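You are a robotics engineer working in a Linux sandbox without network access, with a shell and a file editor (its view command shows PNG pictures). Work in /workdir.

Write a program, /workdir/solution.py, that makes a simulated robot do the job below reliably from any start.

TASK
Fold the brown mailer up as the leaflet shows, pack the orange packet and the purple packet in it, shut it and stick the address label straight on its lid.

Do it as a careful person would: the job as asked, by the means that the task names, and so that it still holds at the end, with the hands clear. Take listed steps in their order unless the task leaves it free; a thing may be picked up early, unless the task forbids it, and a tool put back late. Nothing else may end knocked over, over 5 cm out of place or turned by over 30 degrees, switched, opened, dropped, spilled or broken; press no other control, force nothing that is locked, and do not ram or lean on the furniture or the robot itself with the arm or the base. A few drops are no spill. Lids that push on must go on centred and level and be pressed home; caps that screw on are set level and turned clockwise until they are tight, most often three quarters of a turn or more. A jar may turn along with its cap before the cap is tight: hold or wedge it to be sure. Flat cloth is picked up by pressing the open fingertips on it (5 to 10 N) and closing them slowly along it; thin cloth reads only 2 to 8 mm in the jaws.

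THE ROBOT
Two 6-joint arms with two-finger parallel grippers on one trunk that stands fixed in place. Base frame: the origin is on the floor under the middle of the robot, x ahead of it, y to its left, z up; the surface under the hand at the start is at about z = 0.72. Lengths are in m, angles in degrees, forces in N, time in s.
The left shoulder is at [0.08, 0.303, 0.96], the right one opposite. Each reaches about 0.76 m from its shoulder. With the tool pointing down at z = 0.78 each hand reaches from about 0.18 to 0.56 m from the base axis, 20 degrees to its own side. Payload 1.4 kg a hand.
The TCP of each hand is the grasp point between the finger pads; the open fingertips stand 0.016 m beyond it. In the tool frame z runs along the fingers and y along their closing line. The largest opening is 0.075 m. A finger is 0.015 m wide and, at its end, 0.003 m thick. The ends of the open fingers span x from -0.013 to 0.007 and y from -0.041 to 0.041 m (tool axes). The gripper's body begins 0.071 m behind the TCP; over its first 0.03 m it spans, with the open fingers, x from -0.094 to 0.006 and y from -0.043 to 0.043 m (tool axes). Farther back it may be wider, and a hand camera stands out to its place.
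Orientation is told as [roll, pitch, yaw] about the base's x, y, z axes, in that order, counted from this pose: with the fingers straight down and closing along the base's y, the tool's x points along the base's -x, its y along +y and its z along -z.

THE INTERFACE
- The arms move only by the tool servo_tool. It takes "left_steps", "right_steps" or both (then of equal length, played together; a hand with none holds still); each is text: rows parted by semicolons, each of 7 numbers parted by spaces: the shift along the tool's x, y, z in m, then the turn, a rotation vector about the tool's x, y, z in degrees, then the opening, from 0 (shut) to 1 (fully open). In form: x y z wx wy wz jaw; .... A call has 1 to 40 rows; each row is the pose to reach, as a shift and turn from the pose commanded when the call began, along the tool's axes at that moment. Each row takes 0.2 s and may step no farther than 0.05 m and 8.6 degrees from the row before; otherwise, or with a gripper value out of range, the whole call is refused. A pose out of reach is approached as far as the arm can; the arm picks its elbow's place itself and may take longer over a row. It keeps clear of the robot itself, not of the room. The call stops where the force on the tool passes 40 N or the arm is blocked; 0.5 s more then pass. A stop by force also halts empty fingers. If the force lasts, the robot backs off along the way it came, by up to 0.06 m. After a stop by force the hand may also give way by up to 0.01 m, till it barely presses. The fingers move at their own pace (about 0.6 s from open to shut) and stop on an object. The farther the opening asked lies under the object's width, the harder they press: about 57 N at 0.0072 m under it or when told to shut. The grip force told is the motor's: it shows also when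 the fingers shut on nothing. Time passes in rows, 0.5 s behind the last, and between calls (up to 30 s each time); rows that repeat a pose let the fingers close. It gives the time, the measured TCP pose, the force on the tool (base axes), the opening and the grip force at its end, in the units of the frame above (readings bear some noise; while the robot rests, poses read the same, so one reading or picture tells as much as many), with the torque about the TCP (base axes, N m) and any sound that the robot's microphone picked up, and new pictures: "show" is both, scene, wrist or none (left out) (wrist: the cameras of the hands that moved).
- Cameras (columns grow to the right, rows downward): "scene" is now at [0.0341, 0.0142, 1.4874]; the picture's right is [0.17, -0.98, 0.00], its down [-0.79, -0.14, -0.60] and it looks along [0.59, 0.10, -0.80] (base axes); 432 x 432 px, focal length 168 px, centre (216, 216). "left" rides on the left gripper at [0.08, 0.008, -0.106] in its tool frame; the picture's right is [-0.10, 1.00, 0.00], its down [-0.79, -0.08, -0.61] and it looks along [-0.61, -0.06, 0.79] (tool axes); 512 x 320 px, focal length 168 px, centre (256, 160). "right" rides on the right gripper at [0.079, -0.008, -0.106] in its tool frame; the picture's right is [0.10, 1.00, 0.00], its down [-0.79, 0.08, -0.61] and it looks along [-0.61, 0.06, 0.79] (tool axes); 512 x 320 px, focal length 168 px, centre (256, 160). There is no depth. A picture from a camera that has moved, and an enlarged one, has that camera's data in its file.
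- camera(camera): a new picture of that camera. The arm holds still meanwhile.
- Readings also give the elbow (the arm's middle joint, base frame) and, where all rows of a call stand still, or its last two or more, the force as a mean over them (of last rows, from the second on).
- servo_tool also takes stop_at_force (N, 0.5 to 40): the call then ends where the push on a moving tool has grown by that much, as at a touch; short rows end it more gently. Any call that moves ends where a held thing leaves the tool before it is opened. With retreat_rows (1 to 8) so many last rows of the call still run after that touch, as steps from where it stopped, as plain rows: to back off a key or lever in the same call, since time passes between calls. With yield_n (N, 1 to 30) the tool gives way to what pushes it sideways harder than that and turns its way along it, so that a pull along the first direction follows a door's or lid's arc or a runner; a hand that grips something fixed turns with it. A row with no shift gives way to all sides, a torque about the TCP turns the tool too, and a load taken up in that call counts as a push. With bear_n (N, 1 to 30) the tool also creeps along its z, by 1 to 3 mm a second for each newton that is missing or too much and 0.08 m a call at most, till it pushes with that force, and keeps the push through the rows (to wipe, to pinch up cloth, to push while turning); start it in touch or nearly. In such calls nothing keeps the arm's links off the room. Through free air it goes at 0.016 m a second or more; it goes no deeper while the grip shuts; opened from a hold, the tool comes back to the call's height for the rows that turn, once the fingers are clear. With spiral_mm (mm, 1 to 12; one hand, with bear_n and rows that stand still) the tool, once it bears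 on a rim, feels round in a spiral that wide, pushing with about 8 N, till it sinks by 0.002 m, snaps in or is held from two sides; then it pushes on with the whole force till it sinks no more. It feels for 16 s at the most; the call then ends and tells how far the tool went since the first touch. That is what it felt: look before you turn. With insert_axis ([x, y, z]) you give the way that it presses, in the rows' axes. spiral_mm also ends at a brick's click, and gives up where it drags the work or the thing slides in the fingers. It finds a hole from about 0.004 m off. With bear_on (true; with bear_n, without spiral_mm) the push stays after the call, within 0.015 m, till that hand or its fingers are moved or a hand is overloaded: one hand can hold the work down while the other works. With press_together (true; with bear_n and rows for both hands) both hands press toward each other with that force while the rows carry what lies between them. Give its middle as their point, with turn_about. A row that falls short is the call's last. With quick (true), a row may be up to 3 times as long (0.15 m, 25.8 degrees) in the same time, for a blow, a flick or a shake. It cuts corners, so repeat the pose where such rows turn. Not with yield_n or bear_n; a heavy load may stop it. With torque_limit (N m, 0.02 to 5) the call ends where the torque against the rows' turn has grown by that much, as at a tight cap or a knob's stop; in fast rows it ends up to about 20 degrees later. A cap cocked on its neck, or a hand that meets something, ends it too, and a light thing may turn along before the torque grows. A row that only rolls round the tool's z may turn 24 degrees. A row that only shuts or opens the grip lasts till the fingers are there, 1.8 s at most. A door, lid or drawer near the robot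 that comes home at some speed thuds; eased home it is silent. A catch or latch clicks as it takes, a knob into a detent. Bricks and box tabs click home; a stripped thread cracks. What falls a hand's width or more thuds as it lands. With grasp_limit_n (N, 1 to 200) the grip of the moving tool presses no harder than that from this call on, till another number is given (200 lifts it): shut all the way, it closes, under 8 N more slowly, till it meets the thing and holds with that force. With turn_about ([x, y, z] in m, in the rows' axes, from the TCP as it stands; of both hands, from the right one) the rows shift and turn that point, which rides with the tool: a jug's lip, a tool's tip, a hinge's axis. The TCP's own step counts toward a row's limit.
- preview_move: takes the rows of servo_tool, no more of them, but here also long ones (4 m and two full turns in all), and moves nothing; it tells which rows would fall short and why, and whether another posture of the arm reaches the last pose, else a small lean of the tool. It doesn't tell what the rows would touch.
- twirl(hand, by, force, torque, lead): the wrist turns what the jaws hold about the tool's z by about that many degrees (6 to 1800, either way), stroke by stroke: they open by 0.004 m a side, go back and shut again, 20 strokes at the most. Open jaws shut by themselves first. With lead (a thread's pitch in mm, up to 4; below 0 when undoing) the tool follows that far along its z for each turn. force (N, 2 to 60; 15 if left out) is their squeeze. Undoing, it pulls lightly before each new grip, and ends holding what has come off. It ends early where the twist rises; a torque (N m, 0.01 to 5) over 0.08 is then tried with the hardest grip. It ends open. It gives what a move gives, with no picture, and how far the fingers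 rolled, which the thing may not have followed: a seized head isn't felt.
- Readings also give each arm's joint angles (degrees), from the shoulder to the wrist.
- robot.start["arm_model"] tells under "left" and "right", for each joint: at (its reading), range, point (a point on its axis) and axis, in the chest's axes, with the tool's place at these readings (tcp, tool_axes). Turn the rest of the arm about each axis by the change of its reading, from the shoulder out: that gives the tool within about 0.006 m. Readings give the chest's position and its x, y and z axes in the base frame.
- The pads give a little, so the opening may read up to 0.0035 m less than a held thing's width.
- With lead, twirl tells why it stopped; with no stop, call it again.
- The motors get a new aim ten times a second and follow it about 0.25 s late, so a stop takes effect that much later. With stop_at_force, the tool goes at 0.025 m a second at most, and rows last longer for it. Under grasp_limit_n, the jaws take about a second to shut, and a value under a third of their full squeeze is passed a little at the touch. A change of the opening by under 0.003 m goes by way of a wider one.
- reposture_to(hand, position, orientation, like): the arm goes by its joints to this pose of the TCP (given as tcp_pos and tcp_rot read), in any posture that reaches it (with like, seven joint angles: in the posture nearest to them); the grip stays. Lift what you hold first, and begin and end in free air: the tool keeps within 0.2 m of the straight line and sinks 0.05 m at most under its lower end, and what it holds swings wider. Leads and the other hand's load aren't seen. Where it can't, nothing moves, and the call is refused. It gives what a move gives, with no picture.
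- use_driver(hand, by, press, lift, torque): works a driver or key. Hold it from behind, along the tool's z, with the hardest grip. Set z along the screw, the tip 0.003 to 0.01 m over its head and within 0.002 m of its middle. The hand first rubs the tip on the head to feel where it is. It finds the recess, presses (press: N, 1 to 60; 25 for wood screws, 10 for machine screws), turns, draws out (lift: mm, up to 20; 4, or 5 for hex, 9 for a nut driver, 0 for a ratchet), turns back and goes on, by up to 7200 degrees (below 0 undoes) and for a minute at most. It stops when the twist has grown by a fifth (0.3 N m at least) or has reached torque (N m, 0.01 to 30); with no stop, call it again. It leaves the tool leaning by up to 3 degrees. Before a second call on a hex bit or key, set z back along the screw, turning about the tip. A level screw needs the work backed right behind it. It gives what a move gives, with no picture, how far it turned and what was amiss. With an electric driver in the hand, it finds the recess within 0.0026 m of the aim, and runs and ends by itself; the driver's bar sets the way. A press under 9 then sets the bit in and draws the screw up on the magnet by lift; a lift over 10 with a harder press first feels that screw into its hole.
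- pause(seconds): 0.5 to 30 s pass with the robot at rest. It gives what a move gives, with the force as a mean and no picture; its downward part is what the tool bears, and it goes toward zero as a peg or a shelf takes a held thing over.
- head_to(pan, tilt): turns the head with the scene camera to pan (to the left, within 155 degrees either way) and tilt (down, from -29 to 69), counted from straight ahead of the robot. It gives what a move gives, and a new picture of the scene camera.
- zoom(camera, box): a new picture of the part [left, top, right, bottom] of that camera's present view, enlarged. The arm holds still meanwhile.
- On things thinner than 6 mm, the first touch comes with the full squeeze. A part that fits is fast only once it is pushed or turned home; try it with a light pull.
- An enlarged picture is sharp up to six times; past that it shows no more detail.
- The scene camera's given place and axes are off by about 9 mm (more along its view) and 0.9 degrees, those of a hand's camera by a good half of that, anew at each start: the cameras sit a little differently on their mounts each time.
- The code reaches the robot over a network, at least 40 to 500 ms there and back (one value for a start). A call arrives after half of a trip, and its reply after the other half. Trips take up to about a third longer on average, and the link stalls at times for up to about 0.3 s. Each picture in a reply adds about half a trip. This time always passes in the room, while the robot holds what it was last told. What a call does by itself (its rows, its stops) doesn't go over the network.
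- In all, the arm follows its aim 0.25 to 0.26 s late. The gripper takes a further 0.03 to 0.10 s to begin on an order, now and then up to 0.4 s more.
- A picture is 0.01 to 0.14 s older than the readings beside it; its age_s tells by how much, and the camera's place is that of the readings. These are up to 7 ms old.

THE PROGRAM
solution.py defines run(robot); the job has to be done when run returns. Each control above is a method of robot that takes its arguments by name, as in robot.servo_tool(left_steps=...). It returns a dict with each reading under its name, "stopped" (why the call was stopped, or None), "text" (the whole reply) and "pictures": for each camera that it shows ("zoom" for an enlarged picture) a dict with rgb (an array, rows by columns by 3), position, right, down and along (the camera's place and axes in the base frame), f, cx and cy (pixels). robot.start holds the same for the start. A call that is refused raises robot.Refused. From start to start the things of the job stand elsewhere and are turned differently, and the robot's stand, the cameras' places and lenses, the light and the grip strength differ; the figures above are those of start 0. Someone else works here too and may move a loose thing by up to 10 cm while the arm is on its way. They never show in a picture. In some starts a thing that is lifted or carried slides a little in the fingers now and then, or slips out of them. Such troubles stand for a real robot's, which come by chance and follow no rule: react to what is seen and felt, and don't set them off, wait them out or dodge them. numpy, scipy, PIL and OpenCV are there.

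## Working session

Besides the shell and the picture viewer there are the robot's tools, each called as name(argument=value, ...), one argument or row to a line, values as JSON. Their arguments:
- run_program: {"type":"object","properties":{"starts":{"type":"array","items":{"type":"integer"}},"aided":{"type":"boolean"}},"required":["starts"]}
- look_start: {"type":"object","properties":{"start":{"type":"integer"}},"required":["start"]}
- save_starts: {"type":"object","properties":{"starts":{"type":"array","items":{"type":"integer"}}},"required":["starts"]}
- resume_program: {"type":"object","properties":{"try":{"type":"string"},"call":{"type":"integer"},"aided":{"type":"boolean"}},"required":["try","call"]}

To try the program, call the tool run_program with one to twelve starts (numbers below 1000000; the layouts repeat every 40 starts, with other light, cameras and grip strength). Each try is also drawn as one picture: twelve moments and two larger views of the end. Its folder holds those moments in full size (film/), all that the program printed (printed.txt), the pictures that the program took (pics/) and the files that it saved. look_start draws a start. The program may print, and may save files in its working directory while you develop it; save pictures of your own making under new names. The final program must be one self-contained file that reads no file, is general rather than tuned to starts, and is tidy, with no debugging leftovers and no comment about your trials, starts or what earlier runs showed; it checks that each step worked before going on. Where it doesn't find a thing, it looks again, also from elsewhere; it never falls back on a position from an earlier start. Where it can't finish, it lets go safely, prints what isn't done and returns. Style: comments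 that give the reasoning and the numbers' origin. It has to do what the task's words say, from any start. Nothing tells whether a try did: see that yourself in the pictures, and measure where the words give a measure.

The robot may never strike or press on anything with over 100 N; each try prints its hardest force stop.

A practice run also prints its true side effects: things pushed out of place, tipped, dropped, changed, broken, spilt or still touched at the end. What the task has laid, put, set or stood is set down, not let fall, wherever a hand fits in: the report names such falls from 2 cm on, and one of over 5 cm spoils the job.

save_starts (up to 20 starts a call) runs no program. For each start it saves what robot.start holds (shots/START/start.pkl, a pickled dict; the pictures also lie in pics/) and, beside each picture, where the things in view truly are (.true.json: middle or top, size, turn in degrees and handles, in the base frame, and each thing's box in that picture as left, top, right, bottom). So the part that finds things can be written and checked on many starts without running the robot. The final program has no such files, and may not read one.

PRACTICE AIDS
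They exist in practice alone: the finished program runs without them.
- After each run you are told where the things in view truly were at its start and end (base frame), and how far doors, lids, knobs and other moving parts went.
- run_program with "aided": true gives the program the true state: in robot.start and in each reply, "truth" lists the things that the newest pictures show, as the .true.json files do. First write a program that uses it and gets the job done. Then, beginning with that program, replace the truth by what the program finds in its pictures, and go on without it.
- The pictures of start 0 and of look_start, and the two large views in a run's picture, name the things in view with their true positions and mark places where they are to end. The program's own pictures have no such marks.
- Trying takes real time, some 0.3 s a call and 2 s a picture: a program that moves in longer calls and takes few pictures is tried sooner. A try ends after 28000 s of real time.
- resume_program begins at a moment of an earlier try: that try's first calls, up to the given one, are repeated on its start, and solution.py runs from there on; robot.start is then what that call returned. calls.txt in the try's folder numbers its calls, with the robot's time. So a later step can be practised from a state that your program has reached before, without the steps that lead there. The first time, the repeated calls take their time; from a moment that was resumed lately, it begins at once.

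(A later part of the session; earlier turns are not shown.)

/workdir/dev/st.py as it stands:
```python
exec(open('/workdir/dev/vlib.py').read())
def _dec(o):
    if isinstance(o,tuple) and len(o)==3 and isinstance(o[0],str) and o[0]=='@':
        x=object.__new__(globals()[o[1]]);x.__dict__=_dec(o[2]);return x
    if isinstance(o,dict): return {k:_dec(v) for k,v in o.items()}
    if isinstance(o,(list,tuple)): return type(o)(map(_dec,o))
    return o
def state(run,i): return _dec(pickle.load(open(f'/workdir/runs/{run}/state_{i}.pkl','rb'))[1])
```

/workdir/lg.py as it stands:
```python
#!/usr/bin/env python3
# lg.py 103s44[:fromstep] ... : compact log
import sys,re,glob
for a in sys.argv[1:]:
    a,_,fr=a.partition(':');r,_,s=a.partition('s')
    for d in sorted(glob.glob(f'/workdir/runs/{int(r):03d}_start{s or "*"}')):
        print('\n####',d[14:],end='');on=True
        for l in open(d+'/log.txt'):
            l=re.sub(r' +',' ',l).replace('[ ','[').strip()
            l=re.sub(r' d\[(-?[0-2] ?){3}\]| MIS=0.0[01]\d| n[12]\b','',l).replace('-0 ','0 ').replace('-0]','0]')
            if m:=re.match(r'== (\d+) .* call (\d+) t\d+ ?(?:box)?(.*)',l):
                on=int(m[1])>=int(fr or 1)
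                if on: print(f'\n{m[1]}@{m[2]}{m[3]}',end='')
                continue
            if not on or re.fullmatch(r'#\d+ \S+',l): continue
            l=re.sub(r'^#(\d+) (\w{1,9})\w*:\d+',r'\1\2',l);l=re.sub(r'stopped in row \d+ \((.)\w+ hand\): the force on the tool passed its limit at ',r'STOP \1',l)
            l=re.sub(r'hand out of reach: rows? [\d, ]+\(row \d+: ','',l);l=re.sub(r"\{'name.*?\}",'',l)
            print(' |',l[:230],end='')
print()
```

```bash
cd /workdir; ls; wc -l src/*; cat src/72_walls.py
```

```text
dev
last.sh
lg.py
lg.sh
mk.sh
old
pic.sh
pics
runs
shots
solution.py
src
start0
tools
tr.sh
   118 src/10_geometry.py
    70 src/20_kinematics.py
   153 src/30_vision.py
    62 src/40_blank.py
   204 src/45_panels.py
   197 src/50_rig.py
    76 src/60_calibrate.py
   106 src/65_things.py
   127 src/70_bench.py
   170 src/71_placing.py
   216 src/72_walls.py
    48 src/74_ears.py
   162 src/76_sides.py
    28 src/78_flaps.py
    82 src/80_packets.py
    90 src/85_lid.py
   125 src/88_label.py
    65 src/90_job.py
  2099 total
# ------------------------------------------------------ front and back walls
# Card springs back: a crease keeps only a share of the bend that it was given. It is not
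# springy at the end, though, and stays wherever it is left within 20 degrees under that set.

KEPT = 0.6                          # the share of its bend that a crease keeps...
SETTING_S = 8                       # ...after it has been held bent for this long
OVERBEND = 88 / KEPT
OTHER = {"left": "right", "right": "left"}


def hold_down(bench, hand, pose, opening=0.0, way=None, is_held=False, force=14):
    """Pin the mailer to the table with this hand alone. Unless the other hand has it in its jaws
    meanwhile, look before that whether it is still there, and afterwards where it has slid to."""
    way = [(point, opening) for point in (ASIDE, *(way or [pose.shifted(85 * Z)]), pose.shifted(9 * Z))]
    for holder in HANDS:
        bench.let_go(holder)
    for _ in () if is_held else attempts(4, "the mailer does not lie still"):
        square_up(bench, 15)
        bench.go({hand: way[:2]})
        if not bench.has_moved():
            break
        bench.rig.move(**{hand: bench.rig.aim(hand).shifted(60 * Z)})
    bench.go({hand: way[1:]})
    # The tips bear first, so that leaning on does not drag the mailer.
    bench.go({hand: [(pose.shifted(-2 * Z), opening, -push * Z) for push in (0, force)]}, 5)
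    bench.ways_out[hand] = way[-2::-1]
    if not is_held:
        bench.look()


def hold_floor(bench, hand):
    """Let this hand take over the holding, unless it holds the mailer already."""
    if hand not in bench.ways_out or not is_at(bench.box, bench.home, 18):
        hold_down(bench, hand, Pose((22, 13, CARD), stance(182, 34, -15)))


def pinch_up(bench, hand, tilt, lean):
    """Lift the flat front wall with one hand: one finger pins the floor behind the crease, the
    other closes on the wall's edge 65 mm away, and the hand rocks back on the first finger from
    `tilt` to `lean`. Returns the tilt that suits the next pinch."""
    def rocked(angle, width):
        return placed((50, -42, CARD), stance(180, 8, angle), (0, -width / 2, 0))

    press, span, wide = (0, 0, -14), 65, 74
    start, end = rocked(tilt, wide), rocked(lean / 2, span)
    bench.go({hand: [(start.shifted(z * Z), wide) for z in (30, 8)]})
    bench.go({hand: [(start.shifted(-2 * Z), wide), (start.shifted(-2 * Z), wide, press)]}, 5)
    bench.go({hand: [(rocked(tilt, span), span - 20, press)]}, rest=3, grasp_limit_n=14)
    width = bench.rig.width(hand)
    # If the jaws shut too far, either the pinning finger bore too lightly or the other passed over the edge.
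    amiss = (width < span - 3) * (1 if bench.tip(hand).p[1] - width / 2 < -103 else -1.5)
    bench.go({hand: [(rocked(a, span - a / 10), span - 20, press) for a in np.linspace(tilt, lean, 6)[1:]]})
    bench.go({hand: [(end, span - 20, press), (end, wide), (end, wide), (rocked(lean / 3, wide).shifted(10 * Z), wide)]})
    bench.go({hand: [(start.shifted((60, 0, 60)), wide)]}, grasp_limit_n=200)
    return tilt + amiss


def press_over(bench, hand, on_wall, side, most, slant=0.0):
    """Press the back (`side` 1) or front (-1) wall on to the angle `most`, which the tips' place tells.
    Its ears meet the flat side panels at 135 degrees and have to bend back, which takes 10 to 20 N."""
    force, outward = 3.0, 0.0
    while force < 22:
        _, y, z = bench.tip(hand).p
        angle = atan2(z - CARD / 2, side * y - 52.5) + 2
        if angle > most - 0.5:
            break
        normal, along = np.array([(0, -side * sin(angle), cos(angle)), (0, side * cos(angle), sin(angle))])
        # The tips creep along the card under any slanting push, so the push is steered against that.
        outward += 0.1 * (on_wall(angle).p - bench.tip(hand).p) @ along * (slant == 0)
        force += np.clip((most - angle) / 4, 1.2, 2.5)
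        bench.go({hand: [(on_wall(angle + 3), 0, force * normal + (outward - slant * force) * along)]}, 8, rest=3)
    bench.rig.wait(SETTING_S)


def on_front_wall(angle):
    """The fingers' side against the wall's edge, or, once it leans in, their tips on its face."""
    depth = np.interp(angle, (35, 60, 105, 150), (18, 20, 13, 10))
    wall, axes = folded("front", {"front": angle}), stance(180, 28, np.interp(angle, (105, 150), (0, -8)))
    if angle < 102:
        return placed(wall @ (40, -107.2, 0), axes, flank(-1, depth))
    return placed(wall @ (40, depth - 107.2, 0), axes, flank(-1, 0) + (angle > 135) * front_edge(0))


def draw_front_wall_up(bench, hand, rest):
    """Low down, the wall's edge only rises by friction, with a finger that pushes hard on it. This
    is done beside the thumb notch, nearly in line with the holding hand, or the mailer would turn."""
    def on_edge(angle, clear=0.0):
        edge = folded("front", {"front": angle}) @ (24, -107.2 - clear, 0)
        return placed(edge, stance(180, 20, lean), flank(-1, min(depth + max(angle - 45, 0) / 2.5, 20)))

    # The finger leans under the edge as far as the robot's chest lets it.
    lean, depth = np.interp(bench.box.p[0], (312, 370), (6, -11)), min(54.7 * sin(rest) - 4, 16)
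    bench.go({hand: [on_edge(rest, 8).shifted(z * Z) for z in (50, 12)]})
    bench.go({hand: [on_edge(rest, 8), on_edge(rest)] + [(on_edge(a), 0, np.interp(a, (30, 88), (9, 5)) * Y)
                                                         for a in (rest, *np.linspace(rest, 88, 8))]}, 7, rest=10)
    bench.go({hand: [on_edge(70), on_edge(45, 8), on_edge(45, 8).shifted(45 * Z), ASIDE]}, 20)


def push_front_wall(bench, hand, rest, most):
    start = on_front_wall(rest).shifted(-12 * Y)
    bench.go({hand: [start.shifted(50 * Z), start]})
    bench.go({hand: [(on_front_wall(a), 0, 3.5 * np.array((0, sin(max(a, 80)), cos(max(a, 80)))))
                     for a in np.arange(140, rest, -14)[::-1]]}, 8)
    press_over(bench, hand, on_front_wall, -1, most)
    end = on_front_wall(70)
    bench.go({hand: [on_front_wall(120), on_front_wall(95), end, end.shifted(50 * Z), ASIDE]}, 20)


def raise_front_wall(bench):
    hand, most, tilt, enough = nearer_hand(bench.home.p[1]), OVERBEND, -3, 14
    for attempt in attempts(16, "the front wall does not stay up"):
        rest = bench.angles["front"]
        if rest > 84.5 - (most - OVERBEND) / 5:
            break
        if rest < enough:
            bench.let_go(OTHER[hand])
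            square_up(bench, 22)
            tilt, enough = pinch_up(bench, hand, tilt, 33 if attempt else 26), 14
            bench.look(hand, {"front": 15})
            continue
        if OTHER[hand] not in bench.ways_out or not is_at(bench.box, bench.home, 24):
            hold_down(bench, OTHER[hand], Pose((46, 48, CARD), stance(180, 40, -1)), 64)
        if rest < 36:
            draw_front_wall_up(bench, hand, rest)
            bench.look(hand, {"front": 48})
            # If the finger has missed the edge, another pinch has to lift it higher.
            enough = 23
        else:
            push_front_wall(bench, hand, rest, most)
            most += np.clip((87 - bench.look(hand, {"front": 89})["front"]) / KEPT, 0, 5)
    bench.let_go(OTHER[hand])
    square_up(bench, 9)


def on_wing_edge(angle, depth, clear=0.0, sag=0.0):
    """The fingers at the wing's far edge, by which the lid and the back wall are lifted as one."""
    wing = folded("wing", {"back": angle, "lid": sag})
    axes = stance(*blend(angle, {8: (70, -5, -30), 22: (75, 0, -42), 32: (78, 5, -42), 55: (80, 10, -30), 100: (85, 12, -5)}))
    if angle > 90:
        return placed(wing @ (86, 198 - depth, -clear), axes, front_edge(0))
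    return placed(wing @ (86, 198 + clear, 0), axes, front_edge(depth))


def swing_back_wall(bench, hand, rest):
    bench.go({hand: [on_wing_edge(rest + 12, 0, 20).shifted(60 * X), on_wing_edge(rest, 0, 15),
                     on_wing_edge(rest, 30, 12), on_wing_edge(rest, 30)]}, 15)
    bench.go({hand: [(on_wing_edge(a, np.interp(a, (rest, 90), (30, 22)), sag=7), 0, -1.5 * Y)
                     for a in np.linspace(rest, 140, 10)]}, 8)
    bench.rig.wait(SETTING_S)
    bench.go({hand: [*(on_wing_edge(a, 22) for a in (125, 110, 95, 80, 70)), on_wing_edge(70, 0).shifted(70 * X)]})


def on_back_wall(angle, force=0.0):
    axes = stance(*blend(angle, {65: (90, 48, 15), 90: (90, 45, 8), 130: (90, 25, -5)}))
    pose = placed(folded("back", {"back": angle}) @ (55, 97, 0), axes, front_edge(0))
    return pose, 0, force * np.array((0, -sin(angle), cos(angle)))


def push_back_wall(bench, hand, rest, most):
    behind = on_back_wall(min(rest, 82) - 12)[0]
    way = [Pose((165, 40, 115), stance(100, 30, -10)), Pose(behind.p + (90, 16, 22), stance(90, 35, -5)),
           Pose(behind.p + (40, 12, 12), stance(90, 45, 5)), behind]
    bench.go({hand: way})
    bench.go({hand: [on_back_wall(a, 3) for a in np.arange(136, rest, -14)[::-1]]}, 8)
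    press_over(bench, hand, lambda angle: on_back_wall(angle)[0], 1, most, 0.35)
    bench.go({hand: [on_back_wall(a) for a in np.arange(most - 20, 80, -20)] + way[::-1] + [ASIDE]}, 15)


def hold_flat_side(bench, hand, is_held=False):
    """Opened any wider, the hand would be in the way of the lid's wing."""
    if hand not in bench.ways_out or not is_at(bench.box, bench.home, 30):
        hold_down(bench, hand, Pose((175, 0, CARD), stance(90, 0, -12)), 33, is_held=is_held, force=18)


def break_back_crease(bench):
    """No finger gets under the flat lid. So the back wall is pinned, and the floor is lifted
    by the front wall instead; once the floor is down again, the lid stands off the table."""
    def gripping(lift, depth=25):
        front = bench.angles["front"] - min(lift / 3, 18)
        wall = crease("back", lift).inverse() @ folded("front", {"front": front})
        return Pose(wall @ (50, depth - 107.2, CARD / 2), wall.R @ rx(90) @ stance(180, 29, 0))

    hand = nearer_hand(bench.home.p[1])
    for _ in attempts(3, "the back wall does not lift"):
        hold_down(bench, OTHER[hand], Pose((48, 76, CARD), stance(180, 32, -4)))
        bench.go({hand: [(gripping(0, depth), 36) for depth in (-25, 25)]})
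        bench.go({hand: [gripping(0)]}, rest=3)
        bench.go({hand: [(gripping(a), 0, 3 * np.array((0, sin(a), cos(a)))) for a in range(8, 49, 8)]}, 12, rest=22)
        bench.go({hand: [gripping(a) for a in (38, 28)]}, 15)
        bench.let_go(OTHER[hand])
        # The work so far has pushed the mailer away, maybe with its flap against something.
        bench.box = bench.box.shifted(np.clip(bench.home.p[0] - bench.box.p[0], -25, -3) * X)
        bench.go({hand: [gripping(a) for a in (24, 10, 0)]}, 12)
        # The lid outweighs the floor, which has to be held before it is let go.
        hold_flat_side(bench, OTHER[hand], is_held=True)
        bench.go({hand: [(gripping(0, depth), 30) for depth in (25, 25, -25)] + [ASIDE]})
        if bench.look(hand, {"back": 28})["back"] > 14:
            break


def raise_back_wall(bench):
    hand, most, rest = nearer_hand(bench.home.p[1]), OVERBEND, bench.angles["back"]
    for attempt in attempts(8, "the back wall does not stay up"):
        if rest > 87 - attempt:
            break
        hold_flat_side(bench, OTHER[hand])
        if rest < 62:
            swing_back_wall(bench, hand, rest)
            rest = bench.look(hand, {"back": 78})["back"]
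        else:
            push_back_wall(bench, hand, rest, most)
            rest = bench.look(hand, {"back": 89})["back"]
            most += np.clip((88 - rest) / KEPT, 0, 4)
    bench.let_go(OTHER[hand])
```

```bash
cd /workdir; cat src/70_bench.py src/71_placing.py src/90_job.py; cat mk.sh
```

```text
# --------------------------------------------------------------- the bench

def stance(heading, out=0.0, back=0.0):
    """A hand's axes over the mailer: see hand_at; it leans `out` toward +x and `back` toward +y."""
    return hand_at((0, 0, 0), heading, np.hypot(out, back), atan2(back, out)).R


def placed(point, axes, spot=(0, 0, 0)):
    """The hand pose with these axes that brings `spot`, in the tips' frame, to `point`."""
    return Pose(point - axes @ spot, axes)


def flank(side, depth):
    """A spot on the outer face of a shut finger, which is 3.3 mm thick and tapers by 1 in 5."""
    return np.array([0, side * (3.3 + 0.2 * depth), -depth])


def front_edge(depth):
    return np.array([6.0, 0, -depth])


# How far, in degrees, a crease may be from where it is believed to be: lying flat or locked,
# lifted with its parent but never bent, bent earlier, and just worked on.
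FIRM, FRESH, LOOSE, UNKNOWN = 0.3, 3, 5, 30
ASIDE = Pose((170, -35, 120), stance(135, 30, -12))     # where a hand waits, out of the camera's way


class Bench:
    """The mailer as last seen, and moves in its frame. These are written for the right hand and
    the right side of the mailer, and mirrored for the left."""

    def __init__(self, rig):
        self.rig = rig
        self.box = self.home = self.table = self.packets = None
        self.angles = dict.fromkeys(FOLDS, 0.0)
        self.beliefs = dict.fromkeys(FOLDS, (0.0, FIRM))
        self.ways_out = {}

    def side(self, hand):
        """The angles of the middle panels and of those on this hand's side, by kind."""
        return {kind: self.angles[panel_name(kind, hand)] for kind in CREASES}

    def look(self, hand="right", bent=None, camera="scene"):
        """Measure the mailer's place and angles; `bent` tells where the last step should have left creases."""
        for free in set(HANDS) - set(self.ways_out):
            self.rig.get_in_step(free)
        bent = {panel_name(kind, hand): angle for kind, angle in (bent or {}).items()}
        lifted = set(bent)
        for name in FOLDS:
            if PARENT[name] in lifted:
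                lifted.add(name)
                # Ears and wings may get bent by the way; the long creases of the lid do not.
                if self.beliefs[name] == (0.0, FIRM) and name not in ("lid", "tuck"):
                    self.beliefs[name] = 0.0, FRESH
        self.beliefs |= {name: (angle, UNKNOWN) for name, angle in bent.items()}
        shape, misfit = self.fit(camera, self.box, bent, 40)
        if misfit > 0.02 and camera == "scene":
            # The mailer may have been moved out of the picture, and a wide one tells where to.
            shape, misfit = min((shape, misfit), self.fit(camera, self.fit(camera, self.box, bent, 160)[0].box, bent, 40),
                                key=lambda fitted: fitted[1])
            if misfit > 0.1:
                raise Failed("the mailer does not look as it should")
        self.angles = shape.angles
        if camera == "scene":
            self.box = shape.box
        self.beliefs |= {name: (shape.angles[name], LOOSE) for name in FOLDS if self.beliefs[name][1] > FRESH}
        return self.side(hand)

    def fit(self, camera, box, bent, margin):
        place = [*box.p[:2], box.yaw]
        expected, spread = np.array([(value, 10) for value in place] + list(self.beliefs.values())).T
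        likely, before = (np.array(place + list(angles.values())) for angles in (self.angles | bent, self.angles))
        picture = self.rig.close_up(np.vstack([Shape(likely).rim(), Shape(before).rim()]), margin, camera)
        fit = Fit(picture, self.table.card_on_mat(picture), expected, spread)
        state = fit.solve(likely, before)
        return Shape(state), fit.misfit(state)

    @staticmethod
    def mirrored(hand, pose):
        flip = -SIDE[hand]
        return Pose(pose.p * (flip, 1, 1), np.diag([flip, 1, 1]) @ pose.R @ np.diag([1, flip, 1]))

    def tip(self, hand):
        return self.mirrored(hand, self.box.inverse() @ self.rig.tip(hand))

    def waypoint(self, hand, pose, opening=0.0, force=(0, 0, 0)):
        force = self.box.R @ (np.array(force) * (-SIDE[hand], 1, 1))
        return pushing(hand, self.box @ self.mirrored(hand, pose), force), opening

    def go(self, paths, step=25.0, **options):
        """`paths` gives each hand's waypoints: a pose (fingers shut), or (pose, opening[, force])."""
        return self.rig.move(step, **options, **{
            hand: [self.waypoint(hand, *(point if isinstance(point, tuple) else (point,))) for point in path]
            for hand, path in paths.items()})

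    def has_moved(self):
        """Measure the mailer's place alone."""
        before, beliefs = self.box, self.beliefs
        self.beliefs = {name: (angle, FIRM) for name, angle in self.angles.items()}
        self.look()
        self.beliefs = beliefs
        return not is_at(self.box, before, 6)

    def lock(self, hand, angles):
        for kind, angle in angles.items():
            self.angles[panel_name(kind, hand)], self.beliefs[panel_name(kind, hand)] = angle, (angle, FIRM)

    def let_go(self, hand):
        if hand in self.ways_out:
            self.go({hand: [(self.tip(hand).shifted(3 * Z), self.rig.arms[hand].opening), *self.ways_out.pop(hand)]})
            self.rig.get_in_step(hand)

    def follow(self, hand, path, most=5.0):
        """Go through (pose, opening, force) waypoints one by one. Where the tips lag, because the
        card resists more than `force`, lean on harder, by up to `most` N."""
        axes, extra = self.box.R * (-SIDE[hand], 1, 1), np.zeros(3)
        for pose, opening, force in path:
            for _ in range(3):
                self.go({hand: [(pose, opening, force + extra)]}, 10)
                lag = pose.p - self.tip(hand).p
                # The added 1 mm per N keeps the stiff direction, along the hand, from taking all the force.
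                extra += np.linalg.solve(axes.T @ give(hand, self.rig.tip(hand)) @ axes + np.eye(3), lag)
                extra *= min(1, most / (np.linalg.norm(extra) + 1e-9))
                if np.linalg.norm(lag) < 4:
                    break


# ------------------------------------------------- laying the mailer ready
# All folds are within reach of both arms only when the front wall faces the robot, and the
# floor's middle is 360 to 400 mm ahead of it.

BLANK_MIDDLE = np.array([0, 45.0, 0])
NEAREST = 315                       # with the mailer any nearer, a hand at its front would meet the robot's chest
# Around the mailer, the hands and their cameras come lower than a packet and than the feeder here:
LOW_ROOM = both_halves([(160, -150), (160, -65), (222, -65), (222, 150), (150, 230), (80, 268)])
HIGH_ROOM = both_halves([(265, -150), (295, -110), (295, 45), (268, 135), (238, 200), (150, 240), (60, 278)])


def nearer_hand(y):
    return "left" if y > 0 else "right"


def work_place(table, packets):
    """Where the blank is best folded."""
    # The finger that lifts the front wall must come down either well on the table or well off it.
    ahead = max(382, table.edge + 125) if table.edge < 275 else np.clip(382, table.edge + 62, table.edge + 88)
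    turned = Pose(R=rz(-90))
    on_packets = table.overlap(table.area([outline_at(packet, PACKET_SHAPE) for packet in packets]), [outline_at(turned, LOW_ROOM)])
    cost = (0.1 * table.overlap(table.taken, [outline_at(turned, HIGH_ROOM)]) + 6 * (on_packets > 50) + 0.001 * on_packets
            + ((table.x - ahead) / 3) ** 2 + ((table.y - 30) / 22) ** 2 + 1e4 * (table.x < NEAREST))
    x, y, _ = table.cheapest(cost)
    # The nearer hand does the work on the front and back walls; its end of the mailer is turned toward it.
    return on_table(x, y, -90 + SIDE[nearer_hand(y)] * np.interp(x, (320, 370), (0, 5)))


def sweep(yaw, by):
    """The outlines of the blank as it turns about its middle."""
    return [outline_at(Pose(R=rz(yaw + part)), BLANK_SHAPE - BLANK_MIDDLE[:2]) for part in np.linspace(0, by, 25)]


def turning_place(table, blank, home, packets):
    """Where the blank's middle has room for the turn that is left, and that turn."""
    short, options = wrap(home.yaw - blank.yaw), []
    for by in (short, short - 360 * np.sign(short))[:1 + (abs(short) > 140)]:
        outlines = sweep(blank.yaw, by)
        cost = (0.3 * table.overlap(table.taken, outlines, 15) + 0.006 * table.overlap(table.x < table.edge, outlines)
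                + 0.05 * table.overlap(table.area([outline_at(packet, PACKET_SHAPE) for packet in packets]), outlines, 10)
                + 0.5 * table.distance(blank @ BLANK_MIDDLE) + 0.4 * table.distance(home @ BLANK_MIDDLE) + abs(by))
        options.append((cost.min(), by, table.cheapest(cost)))
    return min(options)[:0:-1]


def pressing_at(hand, point):
    """A hand that presses on a point of the table; far out it leans toward its shoulder."""
    way = point - arm_base(hand)
    ahead, far = atan2(way[1], way[0]), np.interp(np.hypot(*way[:2]), (370, 600), (0, 1))
    return hand_at(point, ahead + SIDE[hand] * 70 * far, 36 * far, ahead + 180)


def drag(rig, paths, press=8.0):
    """Press with shut fingertips, and take what lies under them along each hand's path. The tips
    grip it with a friction of 1, the table with 0.4. They go 20 mm at a time, and after each such
    stage the aim is set anew by how high they lie and how far they trail."""
    rig.move(30, **{hand: [(path[0].shifted(z * Z), 0) for z in (90, 12)] for hand, path in paths.items()})
    rig.move(5, **{hand: path[0].shifted(-4 * Z) for hand, path in paths.items()})
    # The tips creep ahead of what is under them, so they go a little farther than it has to.
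    paths = {hand: path + [path[-1].shifted(unit(path[-1].p - path[-2].p + 1e-9) * min(8, np.linalg.norm(path[-1].p - path[0].p) / 4))]
             for hand, path in paths.items()}
    corners = [{hand: (pose, 0) for hand, pose in zip(paths, poses)} for poses in zip(*paths.values())]
    stages = [stage for start, end in zip(corners, corners[1:]) for stage in steps_between(start, end, 20, 90)]
    extra, ways = {hand: np.zeros(3) for hand in paths}, {}
    stages += stages[-1:] * 2
    for before, stage in zip(corners[:1] + stages, stages):
        goals = {hand: Pose((*pose.p[:2], rig.tip(hand).p[2]), pose.R) for hand, (pose, _) in stage.items()}
        if stage is not before:
            ways = {hand: stage[hand][0].p - before[hand][0].p for hand in paths}
        rig.move(8, **{hand: pushing(hand, goal, extra[hand] + press * (0.4 * ways[hand] / (np.linalg.norm(ways[hand]) + 1) - Z))
                       for hand, goal in goals.items()})
        for hand, goal in goals.items():
            extra[hand] += 0.1 * (goal.p - rig.tip(hand).p) * (1, 1, 0)
            extra[hand] *= min(1, 6 / (np.linalg.norm(extra[hand]) + 1e-9))
    rig.move(15, **{hand: [pushing(hand, rig.tip(hand), -press * Z), rig.tip(hand).shifted(2 * Z),
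                           rig.tip(hand).shifted(90 * Z)] for hand in paths})


def stroke_on_blank(table, blank, middle, by):
    """Both hands' paths that bring the flat blank as far toward `middle` and the turn `by` as one hold allows."""
    start = blank @ Pose(BLANK_MIDDLE)
    poses = [start.toward(Pose(middle, rz(blank.yaw + by)), share) @ Pose(-BLANK_MIDDLE) for share in np.linspace(0, 1, 9)]
    spots = [(0, 225), (0, 170), (0, -80), *both_halves([(165, 0), (115, 0), (100, -78), (100, 78), (92, 165)])]
    tracks = [np.array([pose @ (*spot, CARD) for pose in poses]) for spot in spots]
    options = []
    for left, right in permutations(tracks, 2):
        reach = np.array([np.linalg.norm((track - arm_base(hand))[:, :2], axis=1) for hand, track in zip(HANDS, (left, right))])
        room = np.min([left[:, 1] - right[:, 1] - 170, np.linalg.norm(left - right, axis=1) - 225, 570 - reach.max(0),
                       reach.min(0) - 220, np.minimum(left[:, 0], right[:, 0]) - max(table.edge + 20, 270)], 0)
        count = np.argmin(np.r_[room > 0, False])
        options.append((count, room[:count + 1].min(), left, right))
    count, _, *best = max(options, key=lambda option: option[:2])
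    return {hand: [pressing_at(hand, point) for point in track[:max(count, 3)]] for hand, track in zip(HANDS, best)}


def slide_packet(rig, packet, goal):
    """Draw a packet to `goal` under the fingertips, which reach farther than the jaws."""
    hand = min(HANDS, key=lambda hand: np.linalg.norm(packet.p - arm_base(hand)))
    # Pressed ahead of its middle, the packet would tip over its long edge.
    spot = packet @ (*unit(packet.R.T @ (goal - packet.p) + 1e-9)[:2] * (8, -7), PACKET[2] + 1)
    path = []
    for share in np.linspace(0, 1, 4):
        point = spot + share * (goal - packet.p)
        way = point - arm_base(hand)
        ahead, lean = atan2(way[1], way[0]), np.interp(np.hypot(*way[:2]), (400, 650), (0, 45))
        path.append(hand_at(point, ahead + SIDE[hand] * 80, lean, ahead + 180))
    drag(rig, {hand: path}, 5)
    rig.park(hand)


def clear_packets(rig, table, packets, needed):
    """Slide the packets out of the outlines `needed`, to the nearest free places within reach."""
    for _ in range(5):
        cells = {colour: table.area([outline_at(packet, PACKET_SHAPE)]) for colour, packet in packets.items()}
        in_way = [colour for colour in packets if (cells[colour] * table.area(needed)).sum() > 8]
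        if not in_way:
            return
        colour = max(in_way, key=lambda colour: abs(packets[colour].p[1]))
        packet, other = packets[colour], sum(cells.values()) - cells[colour]
        shape = [outline_at(Pose(R=packet.R), PACKET_SHAPE)]
        reach = np.minimum(*(table.distance(arm_base(hand)) for hand in HANDS))
        cost = (0.3 * table.overlap(table.taken + other + (table.x < table.edge), shape, 20)
                + 0.3 * table.overlap(table.area(needed), shape, 12) + table.distance(packet.p)
                + 2 * np.maximum(reach - 580, 0) + 2 * np.maximum(260 - reach, 0))
        slide_packet(rig, packet, table.cheapest(cost))
        packets |= {colour: find_packet(rig, colour) for colour in packets}


def is_at(box, home, within):
    return abs(box.p[0] - home.p[0]) < within and abs(box.p[1] - home.p[1]) < 1.5 * within and abs(wrap(box.yaw - home.yaw)) < 1 + within / 3


def lay_ready(bench):
    """Turn and slide the flat blank to where it is folded."""
    rig, table, packets = bench.rig, bench.table, bench.packets
    bench.home = home = work_place(table, packets.values())
    for attempt in attempts(16, "the mailer does not slide into place"):
        middle, by = turning_place(table, bench.box, home, packets.values())
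        clear_packets(rig, table, packets, [outline_at(home, LOW_ROOM), outline_at(bench.box, BLANK_SHAPE)])
        if is_at(bench.box, home, 6 + attempt / 2):
            return
        if abs(by) < 20:
            middle = home @ BLANK_MIDDLE
        elif np.linalg.norm(middle - bench.box @ BLANK_MIDDLE) > 35:
            by = 0
        paths = stroke_on_blank(table, bench.box, middle, np.clip(by, -70, 70))
        drag(rig, paths)
        rig.park(*HANDS)
        bench.box, _ = search_blank(rig.table_picture())
        bench.look()
        packets |= {colour: find_packet(rig, colour, packet) for colour, packet in packets.items()}


def square_up(bench, within=10):
    """Slide the partly folded mailer back to its place, by its flat sides or by the tops of its side walls."""
    for attempt in range(3):
        if is_at(bench.box, bench.home, 12 if attempt else within):
            return
        paths = {}
        for hand in HANDS:
            bench.let_go(hand)
            spot = (Pose((79, -15, 57), stance(180, 22, -16)) if bench.side(hand)["outer"] > 80
                    else Pose((160, -8, CARD), stance(180, 4, -3)))
            paths[hand] = [bench.box.toward(bench.home, share) @ bench.mirrored(hand, spot) for share in (0, 0.5, 1)]
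        drag(bench.rig, paths)
        bench.box = bench.home
        bench.go({hand: [ASIDE] for hand in HANDS})
        bench.look()


# ----------------------------------------------------------------- the job

def survey(bench):
    rig = bench.rig
    bench.box = find_bearings(rig)
    bench.packets = {colour: find_packet(rig, colour) for colour in PACKET_TINTS}
    loose = [outline_at(packet, PACKET_SHAPE) for packet in bench.packets.values()]
    bench.table = Table(rig.table_picture(), loose + [outline_at(bench.box, BLANK_SHAPE)])


def lay_square(bench):
    """With its lid up, the mailer can lie farther back, and it has to suit both hands alike."""
    bench.home = on_table(max(372, bench.table.edge + 48), bench.home.p[1], -90)
    square_up(bench)


def recentre(bench):
    """The tray needs less room than the blank did, so it can go where the lid is easiest to reach."""
    bench.home = on_table(max(392, bench.table.edge + 66), np.clip(bench.box.p[1], 5, 55), -92)
    square_up(bench, 12)


STEPS = [("find the things", survey),
         ("lay the mailer ready", lay_ready),
         ("raise the front wall", raise_front_wall),
         ("lift the back wall", break_back_crease),
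         ("raise the back wall", raise_back_wall),
         ("square the mailer up", lay_square),
         ("turn the right ears in", turn_ears, "right"),
         ("turn the left ears in", turn_ears, "left"),
         ("raise the left wall", raise_side, "left"),
         ("roll the left wall over", roll_side, "left"),
         ("raise the right wall", raise_side, "right"),
         ("roll the right wall over", roll_side, "right"),
         ("square the tray up", recentre),
         ("fold the right wing", fold_wing, "right"),
         ("fold the left wing", fold_wing, "left"),
         ("pack the orange packet", pack, "orange", 0),
         ("pack the purple packet", pack, "purple", 1),
         ("shut the lid", shut_mailer),
         ("stick the label on", stick_label)]


def withdraw(bench, hand):
    """Set down what the hand still carries, let go, and take the hand up and away."""
    rig = bench.rig
    bench.let_go(hand)
    if rig.width(hand) > rig.arms[hand].opening + PACKET[1] / 2:
        rig.move(5, stop_at_force=8, **{hand: rig.tip(hand).shifted(-80 * Z)})
    here, opening = rig.tip(hand), min(rig.width(hand) + 25, FULL_OPENING)
    rig.move(15, **{hand: [(here, opening), here.shifted(max(0, TABLE_Z + 200 - here.p[2]) * Z)]})
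    rig.park(hand)


def run(robot):
    bench = Bench(Rig(robot))
    for done, (_, step, *arguments) in enumerate(STEPS):
        try:
            step(bench, *arguments)
        except (Failed, robot.Refused) as trouble:
            print(f"Stopped because {trouble}. Not done: " + ", ".join(name for name, *_ in STEPS[done:]))
            for hand in sorted(HANDS, key=lambda hand: hand in bench.ways_out):
                with suppress(robot.Refused):
                    withdraw(bench, hand)
            return
#!/bin/bash
# dev build: src + harness [+ experiment file].  mk.sh [run-number first-step [stop-step]] ; X=file adds an experiment
cd /workdir; cat src/*.py dev/harness.py $X > solution.py
if [ -n "$2" ]; then D=$(basename runs/$(printf %03d ${1%%s*})_start$([[ $1 == *s* ]] && echo ${1#*s} || echo "*")); echo "RESUME=('$D',$2)" >> solution.py; echo $D $(python3 -c "import pickle;print(pickle.load(open('runs/$D/state_$2.pkl','rb'))[0])"); fi
[ -n "$3" ] && echo "STOP=$3" >> solution.py
[ -n "$STOP" ] && echo "STOP=$STOP" >> solution.py
python3 -c "exec(open('solution.py').read())"
```

```bash
cd /workdir; ./lg.py 127; grep -E "press_over|push_back|hold_down" runs/127*/trace.txt | head -60; cat dev/dry.py; cat /tmp/d.py
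```

```text
#### 127_start61
4@114 [393 63] -86 | 120raise_bac B=81 | 129raise_bac mv[0 -5 2] | 138raise_bac mv[0 -12 3] | 147raise_bac mv[0 -13 4]
5@148 [362 59] -77
#121 t255 push_back_wall:4 d[-0 -0 -0] B=80 |l [56 77 40] e[ 1  1 -1] F[ 0 -8  4] H21
#122 t258 push_back_wall:5 d[-0 -0 -0] B=135 |l [56 26 33] e[-3 10  2] F[0 7 1] H22
#123 t259 press_over:13 d[-0 -0 -0] Rbe=-2 |l [57 25 31] e[-5 13  4] F[1 2 4] H21
#124 t261 press_over:13 d[-0 -0 -0] B=138 Lbe=-5 Rbe=-5 |l [58 25 28] e[-8 21  6] F[-1  4  6] H20
#125 t263 press_over:13 d[-0 4 -1] Lbe=-7 Rbe=-7 |l [61 23 23] e[-8 23  5] F[0 2 6] H22
#126 t264 press_over:13 d[-0 4 -1] |l [61 27 18] e[-10  27   7] F[0 5 8] H21
#128 t279 push_back_wall:7 d[0 5 -2] Rbe=-1 |l [171 -35 119] e[ 1  0 -1] F[ 1  5 -1] H21
#130 t284 push_back_wall:4 d[-0 -0 -1] B=82 Lbe=-1 |l [55 77 42] e[1 2 1] F[ 0  4 -1] H22
#131 t287 push_back_wall:5 d[-0 -0 -1] B=135 |l [56 27 32] e[-3 10  2] F[0 5 0] H22
#132 t289 press_over:13 d[-0 -0 -1] |l [57 25 31] e[-5 14  4] F[ 1 -1  3] H20
#133 t291 press_over:13 d[-0 -0 -1] B=138 Lbe=-5 Rbe=-5 |l [58 25 28] e[-8 21  5] F[-1  4  4] H21
#134 t292 press_over:13 d[-0 -0 -1] B=140 Lbe=-8 Rbe=-8 |l [59 26 24] e[-11  27   7] F[1 5 7] H22
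#135 t294 press_over:13 d[1 11 -4] |l [64 19 18] e[-9 24  5] F[1 3 7] H21
#137 t309 push_back_wall:7 d[1 12 -4] Rbe=-1 |l [170 -36 119] e[ 0 -1 -1] F[ 1  5 -1] H22
#139 t315 push_back_wall:4 d[-0 0 -0] B=82 Lbe=-1 |l [54 76 42] e[-1  1  0] F[ 0 -7  2] H22
#140 t317 push_back_wall:5 d[-0 0 -0] B=136 |l [56 26 33] e[-4  9  3] F[-1  5  0] H22
#141 t319 press_over:13 d[-0 0 -0] |l [58 25 30] e[-6 13  3] F[1 0 4] H21
#142 t321 press_over:13 d[-0 0 -0] B=139 Lbe=-5 Rbe=-5 |l [59 25 27] e[-9 20  5] F[1 3 6] H21
#143 t322 press_over:13 d[-0 0 -0] B=141 Lbe=-9 Rbe=-9 |l [60 25 24] e[-12  27   7] F[-1  4  8] H22
#144 t324 press_over:13 d[1 12 -4] |l [65 18 17] e[-10  24   5] F[2 1 7] H22
#146 t340 push_back_wall:7 d[1 12 -4] Lbe=-1 Rbe=-1 |l [171 -35 120] e[1 0 0] F[-2  5  0] H21
exec(open('/workdir/dev/st.py').read());exec(open('/workdir/dev/handmodel.py').read())
def caller():
    f=sys._getframe(2)
    while f.f_code.co_name in ('go','move','play','send','follow','settle','<listcomp>','<dictcomp>','let_go','hold_down','press_over','drag','feel_edge'): f=f.f_back
    return f.f_code.co_name
NEAR=np.array([(-94,43,-100),(-94,-43,-100),(100,0,-148),(-44,43,-205),(-44,-43,-205)],float)
class DryRig(Rig):
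    def __init__(s):
        s.arms={h:Arm(h) for h in HANDS};s.clicks=0;s.rec={};s.gaps=False
        for h,a in s.arms.items(): a.command=hand_at((240,455*SIDE[h],950),10*SIDE[h]);a.as_read=a.true=lambda p:p
        s.at={h:a.command for h,a in s.arms.items()}
    def tip(s,h): return s.arms[h].command
    def width(s,h): return 3
    def wait(s,t): pass
    def get_in_step(s,h): pass
    def play(s,rows,o):
        c=caller()
        if c=='roll_over': s.clicks+=1
        for row in rows:
            for h,(p,w) in row.items(): s.arms[h].command,s.arms[h].opening=p,w
            for h,(p,w) in row.items():
                q=inverse(h,p);r=np.minimum(q-JOINT_LOW,JOINT_HIGH-q);r[2]=min(r[2],q[2]-JOINT_LOW[2]-1)
                e=s.rec.setdefault(c,[(99,),999,999]);e[0]=min(e[0],(r.min(),h[0]+str(r.argmin())));e[1]=min(e[1],(p@NEAR)[:,0].min())
            if s.gaps: e[2]=min(e[2],gap(*[arm_parts(h,s.arms[h].command,s.arms[h].opening) for h in HANDS])[0])
def pushing(h,tip,f): return tip
def press_over(bench,hand,on_wall,side,most): bench.go({hand:[on_wall(most)]})
def _look(b,hand='right',bent=None,camera=None):
    b.angles|={panel_name(k,hand):a for k,a in (bent or {}).items()};return b.side(hand)
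Bench.look=_look
def dry(x,y,yaw,gaps=False,**ang):
    b=Bench(DryRig());b.box=b.home=on_table(x,y,yaw);b.rig.gaps=gaps;b.angles|=ang;b.go({h:[ASIDE] for h in HANDS});b.rig.rec={};return b
def report(b,room=6,body=135,g=15):
    return ' '.join(f'{c}:'+(f'{e[0][1]}={e[0][0]:.0f}' if e[0][0]<room else '')+(f' B{e[1]:.0f}' if e[1]<body else '')+(f' G{e[2]:.0f}' if e[2]<g else '') for c,e in b.rig.rec.items() if e[0][0]<room or e[1]<body or e[2]<g)
exec(open('/workdir/dev/dry.py').read())
for x,y,yaw in ((324,71,-90),(382,30,-85),(382,-20,-95),(425,40,-85),(400,90,-85)):
    b=dry(x,y,yaw,True,front=88);b.table=state("115_start57",2).table;break_back_crease(b);raise_back_wall(b);print(x,y,report(b,g=25))
for x,y in ():
    b=dry(x,y,-90,True,front=88,back=88)
    for h in HANDS: hold_floor(b,OTHER[h]);lift_inner_wall(b,h);carry_side_up(b,h)
    print(x,y,report(b))
```

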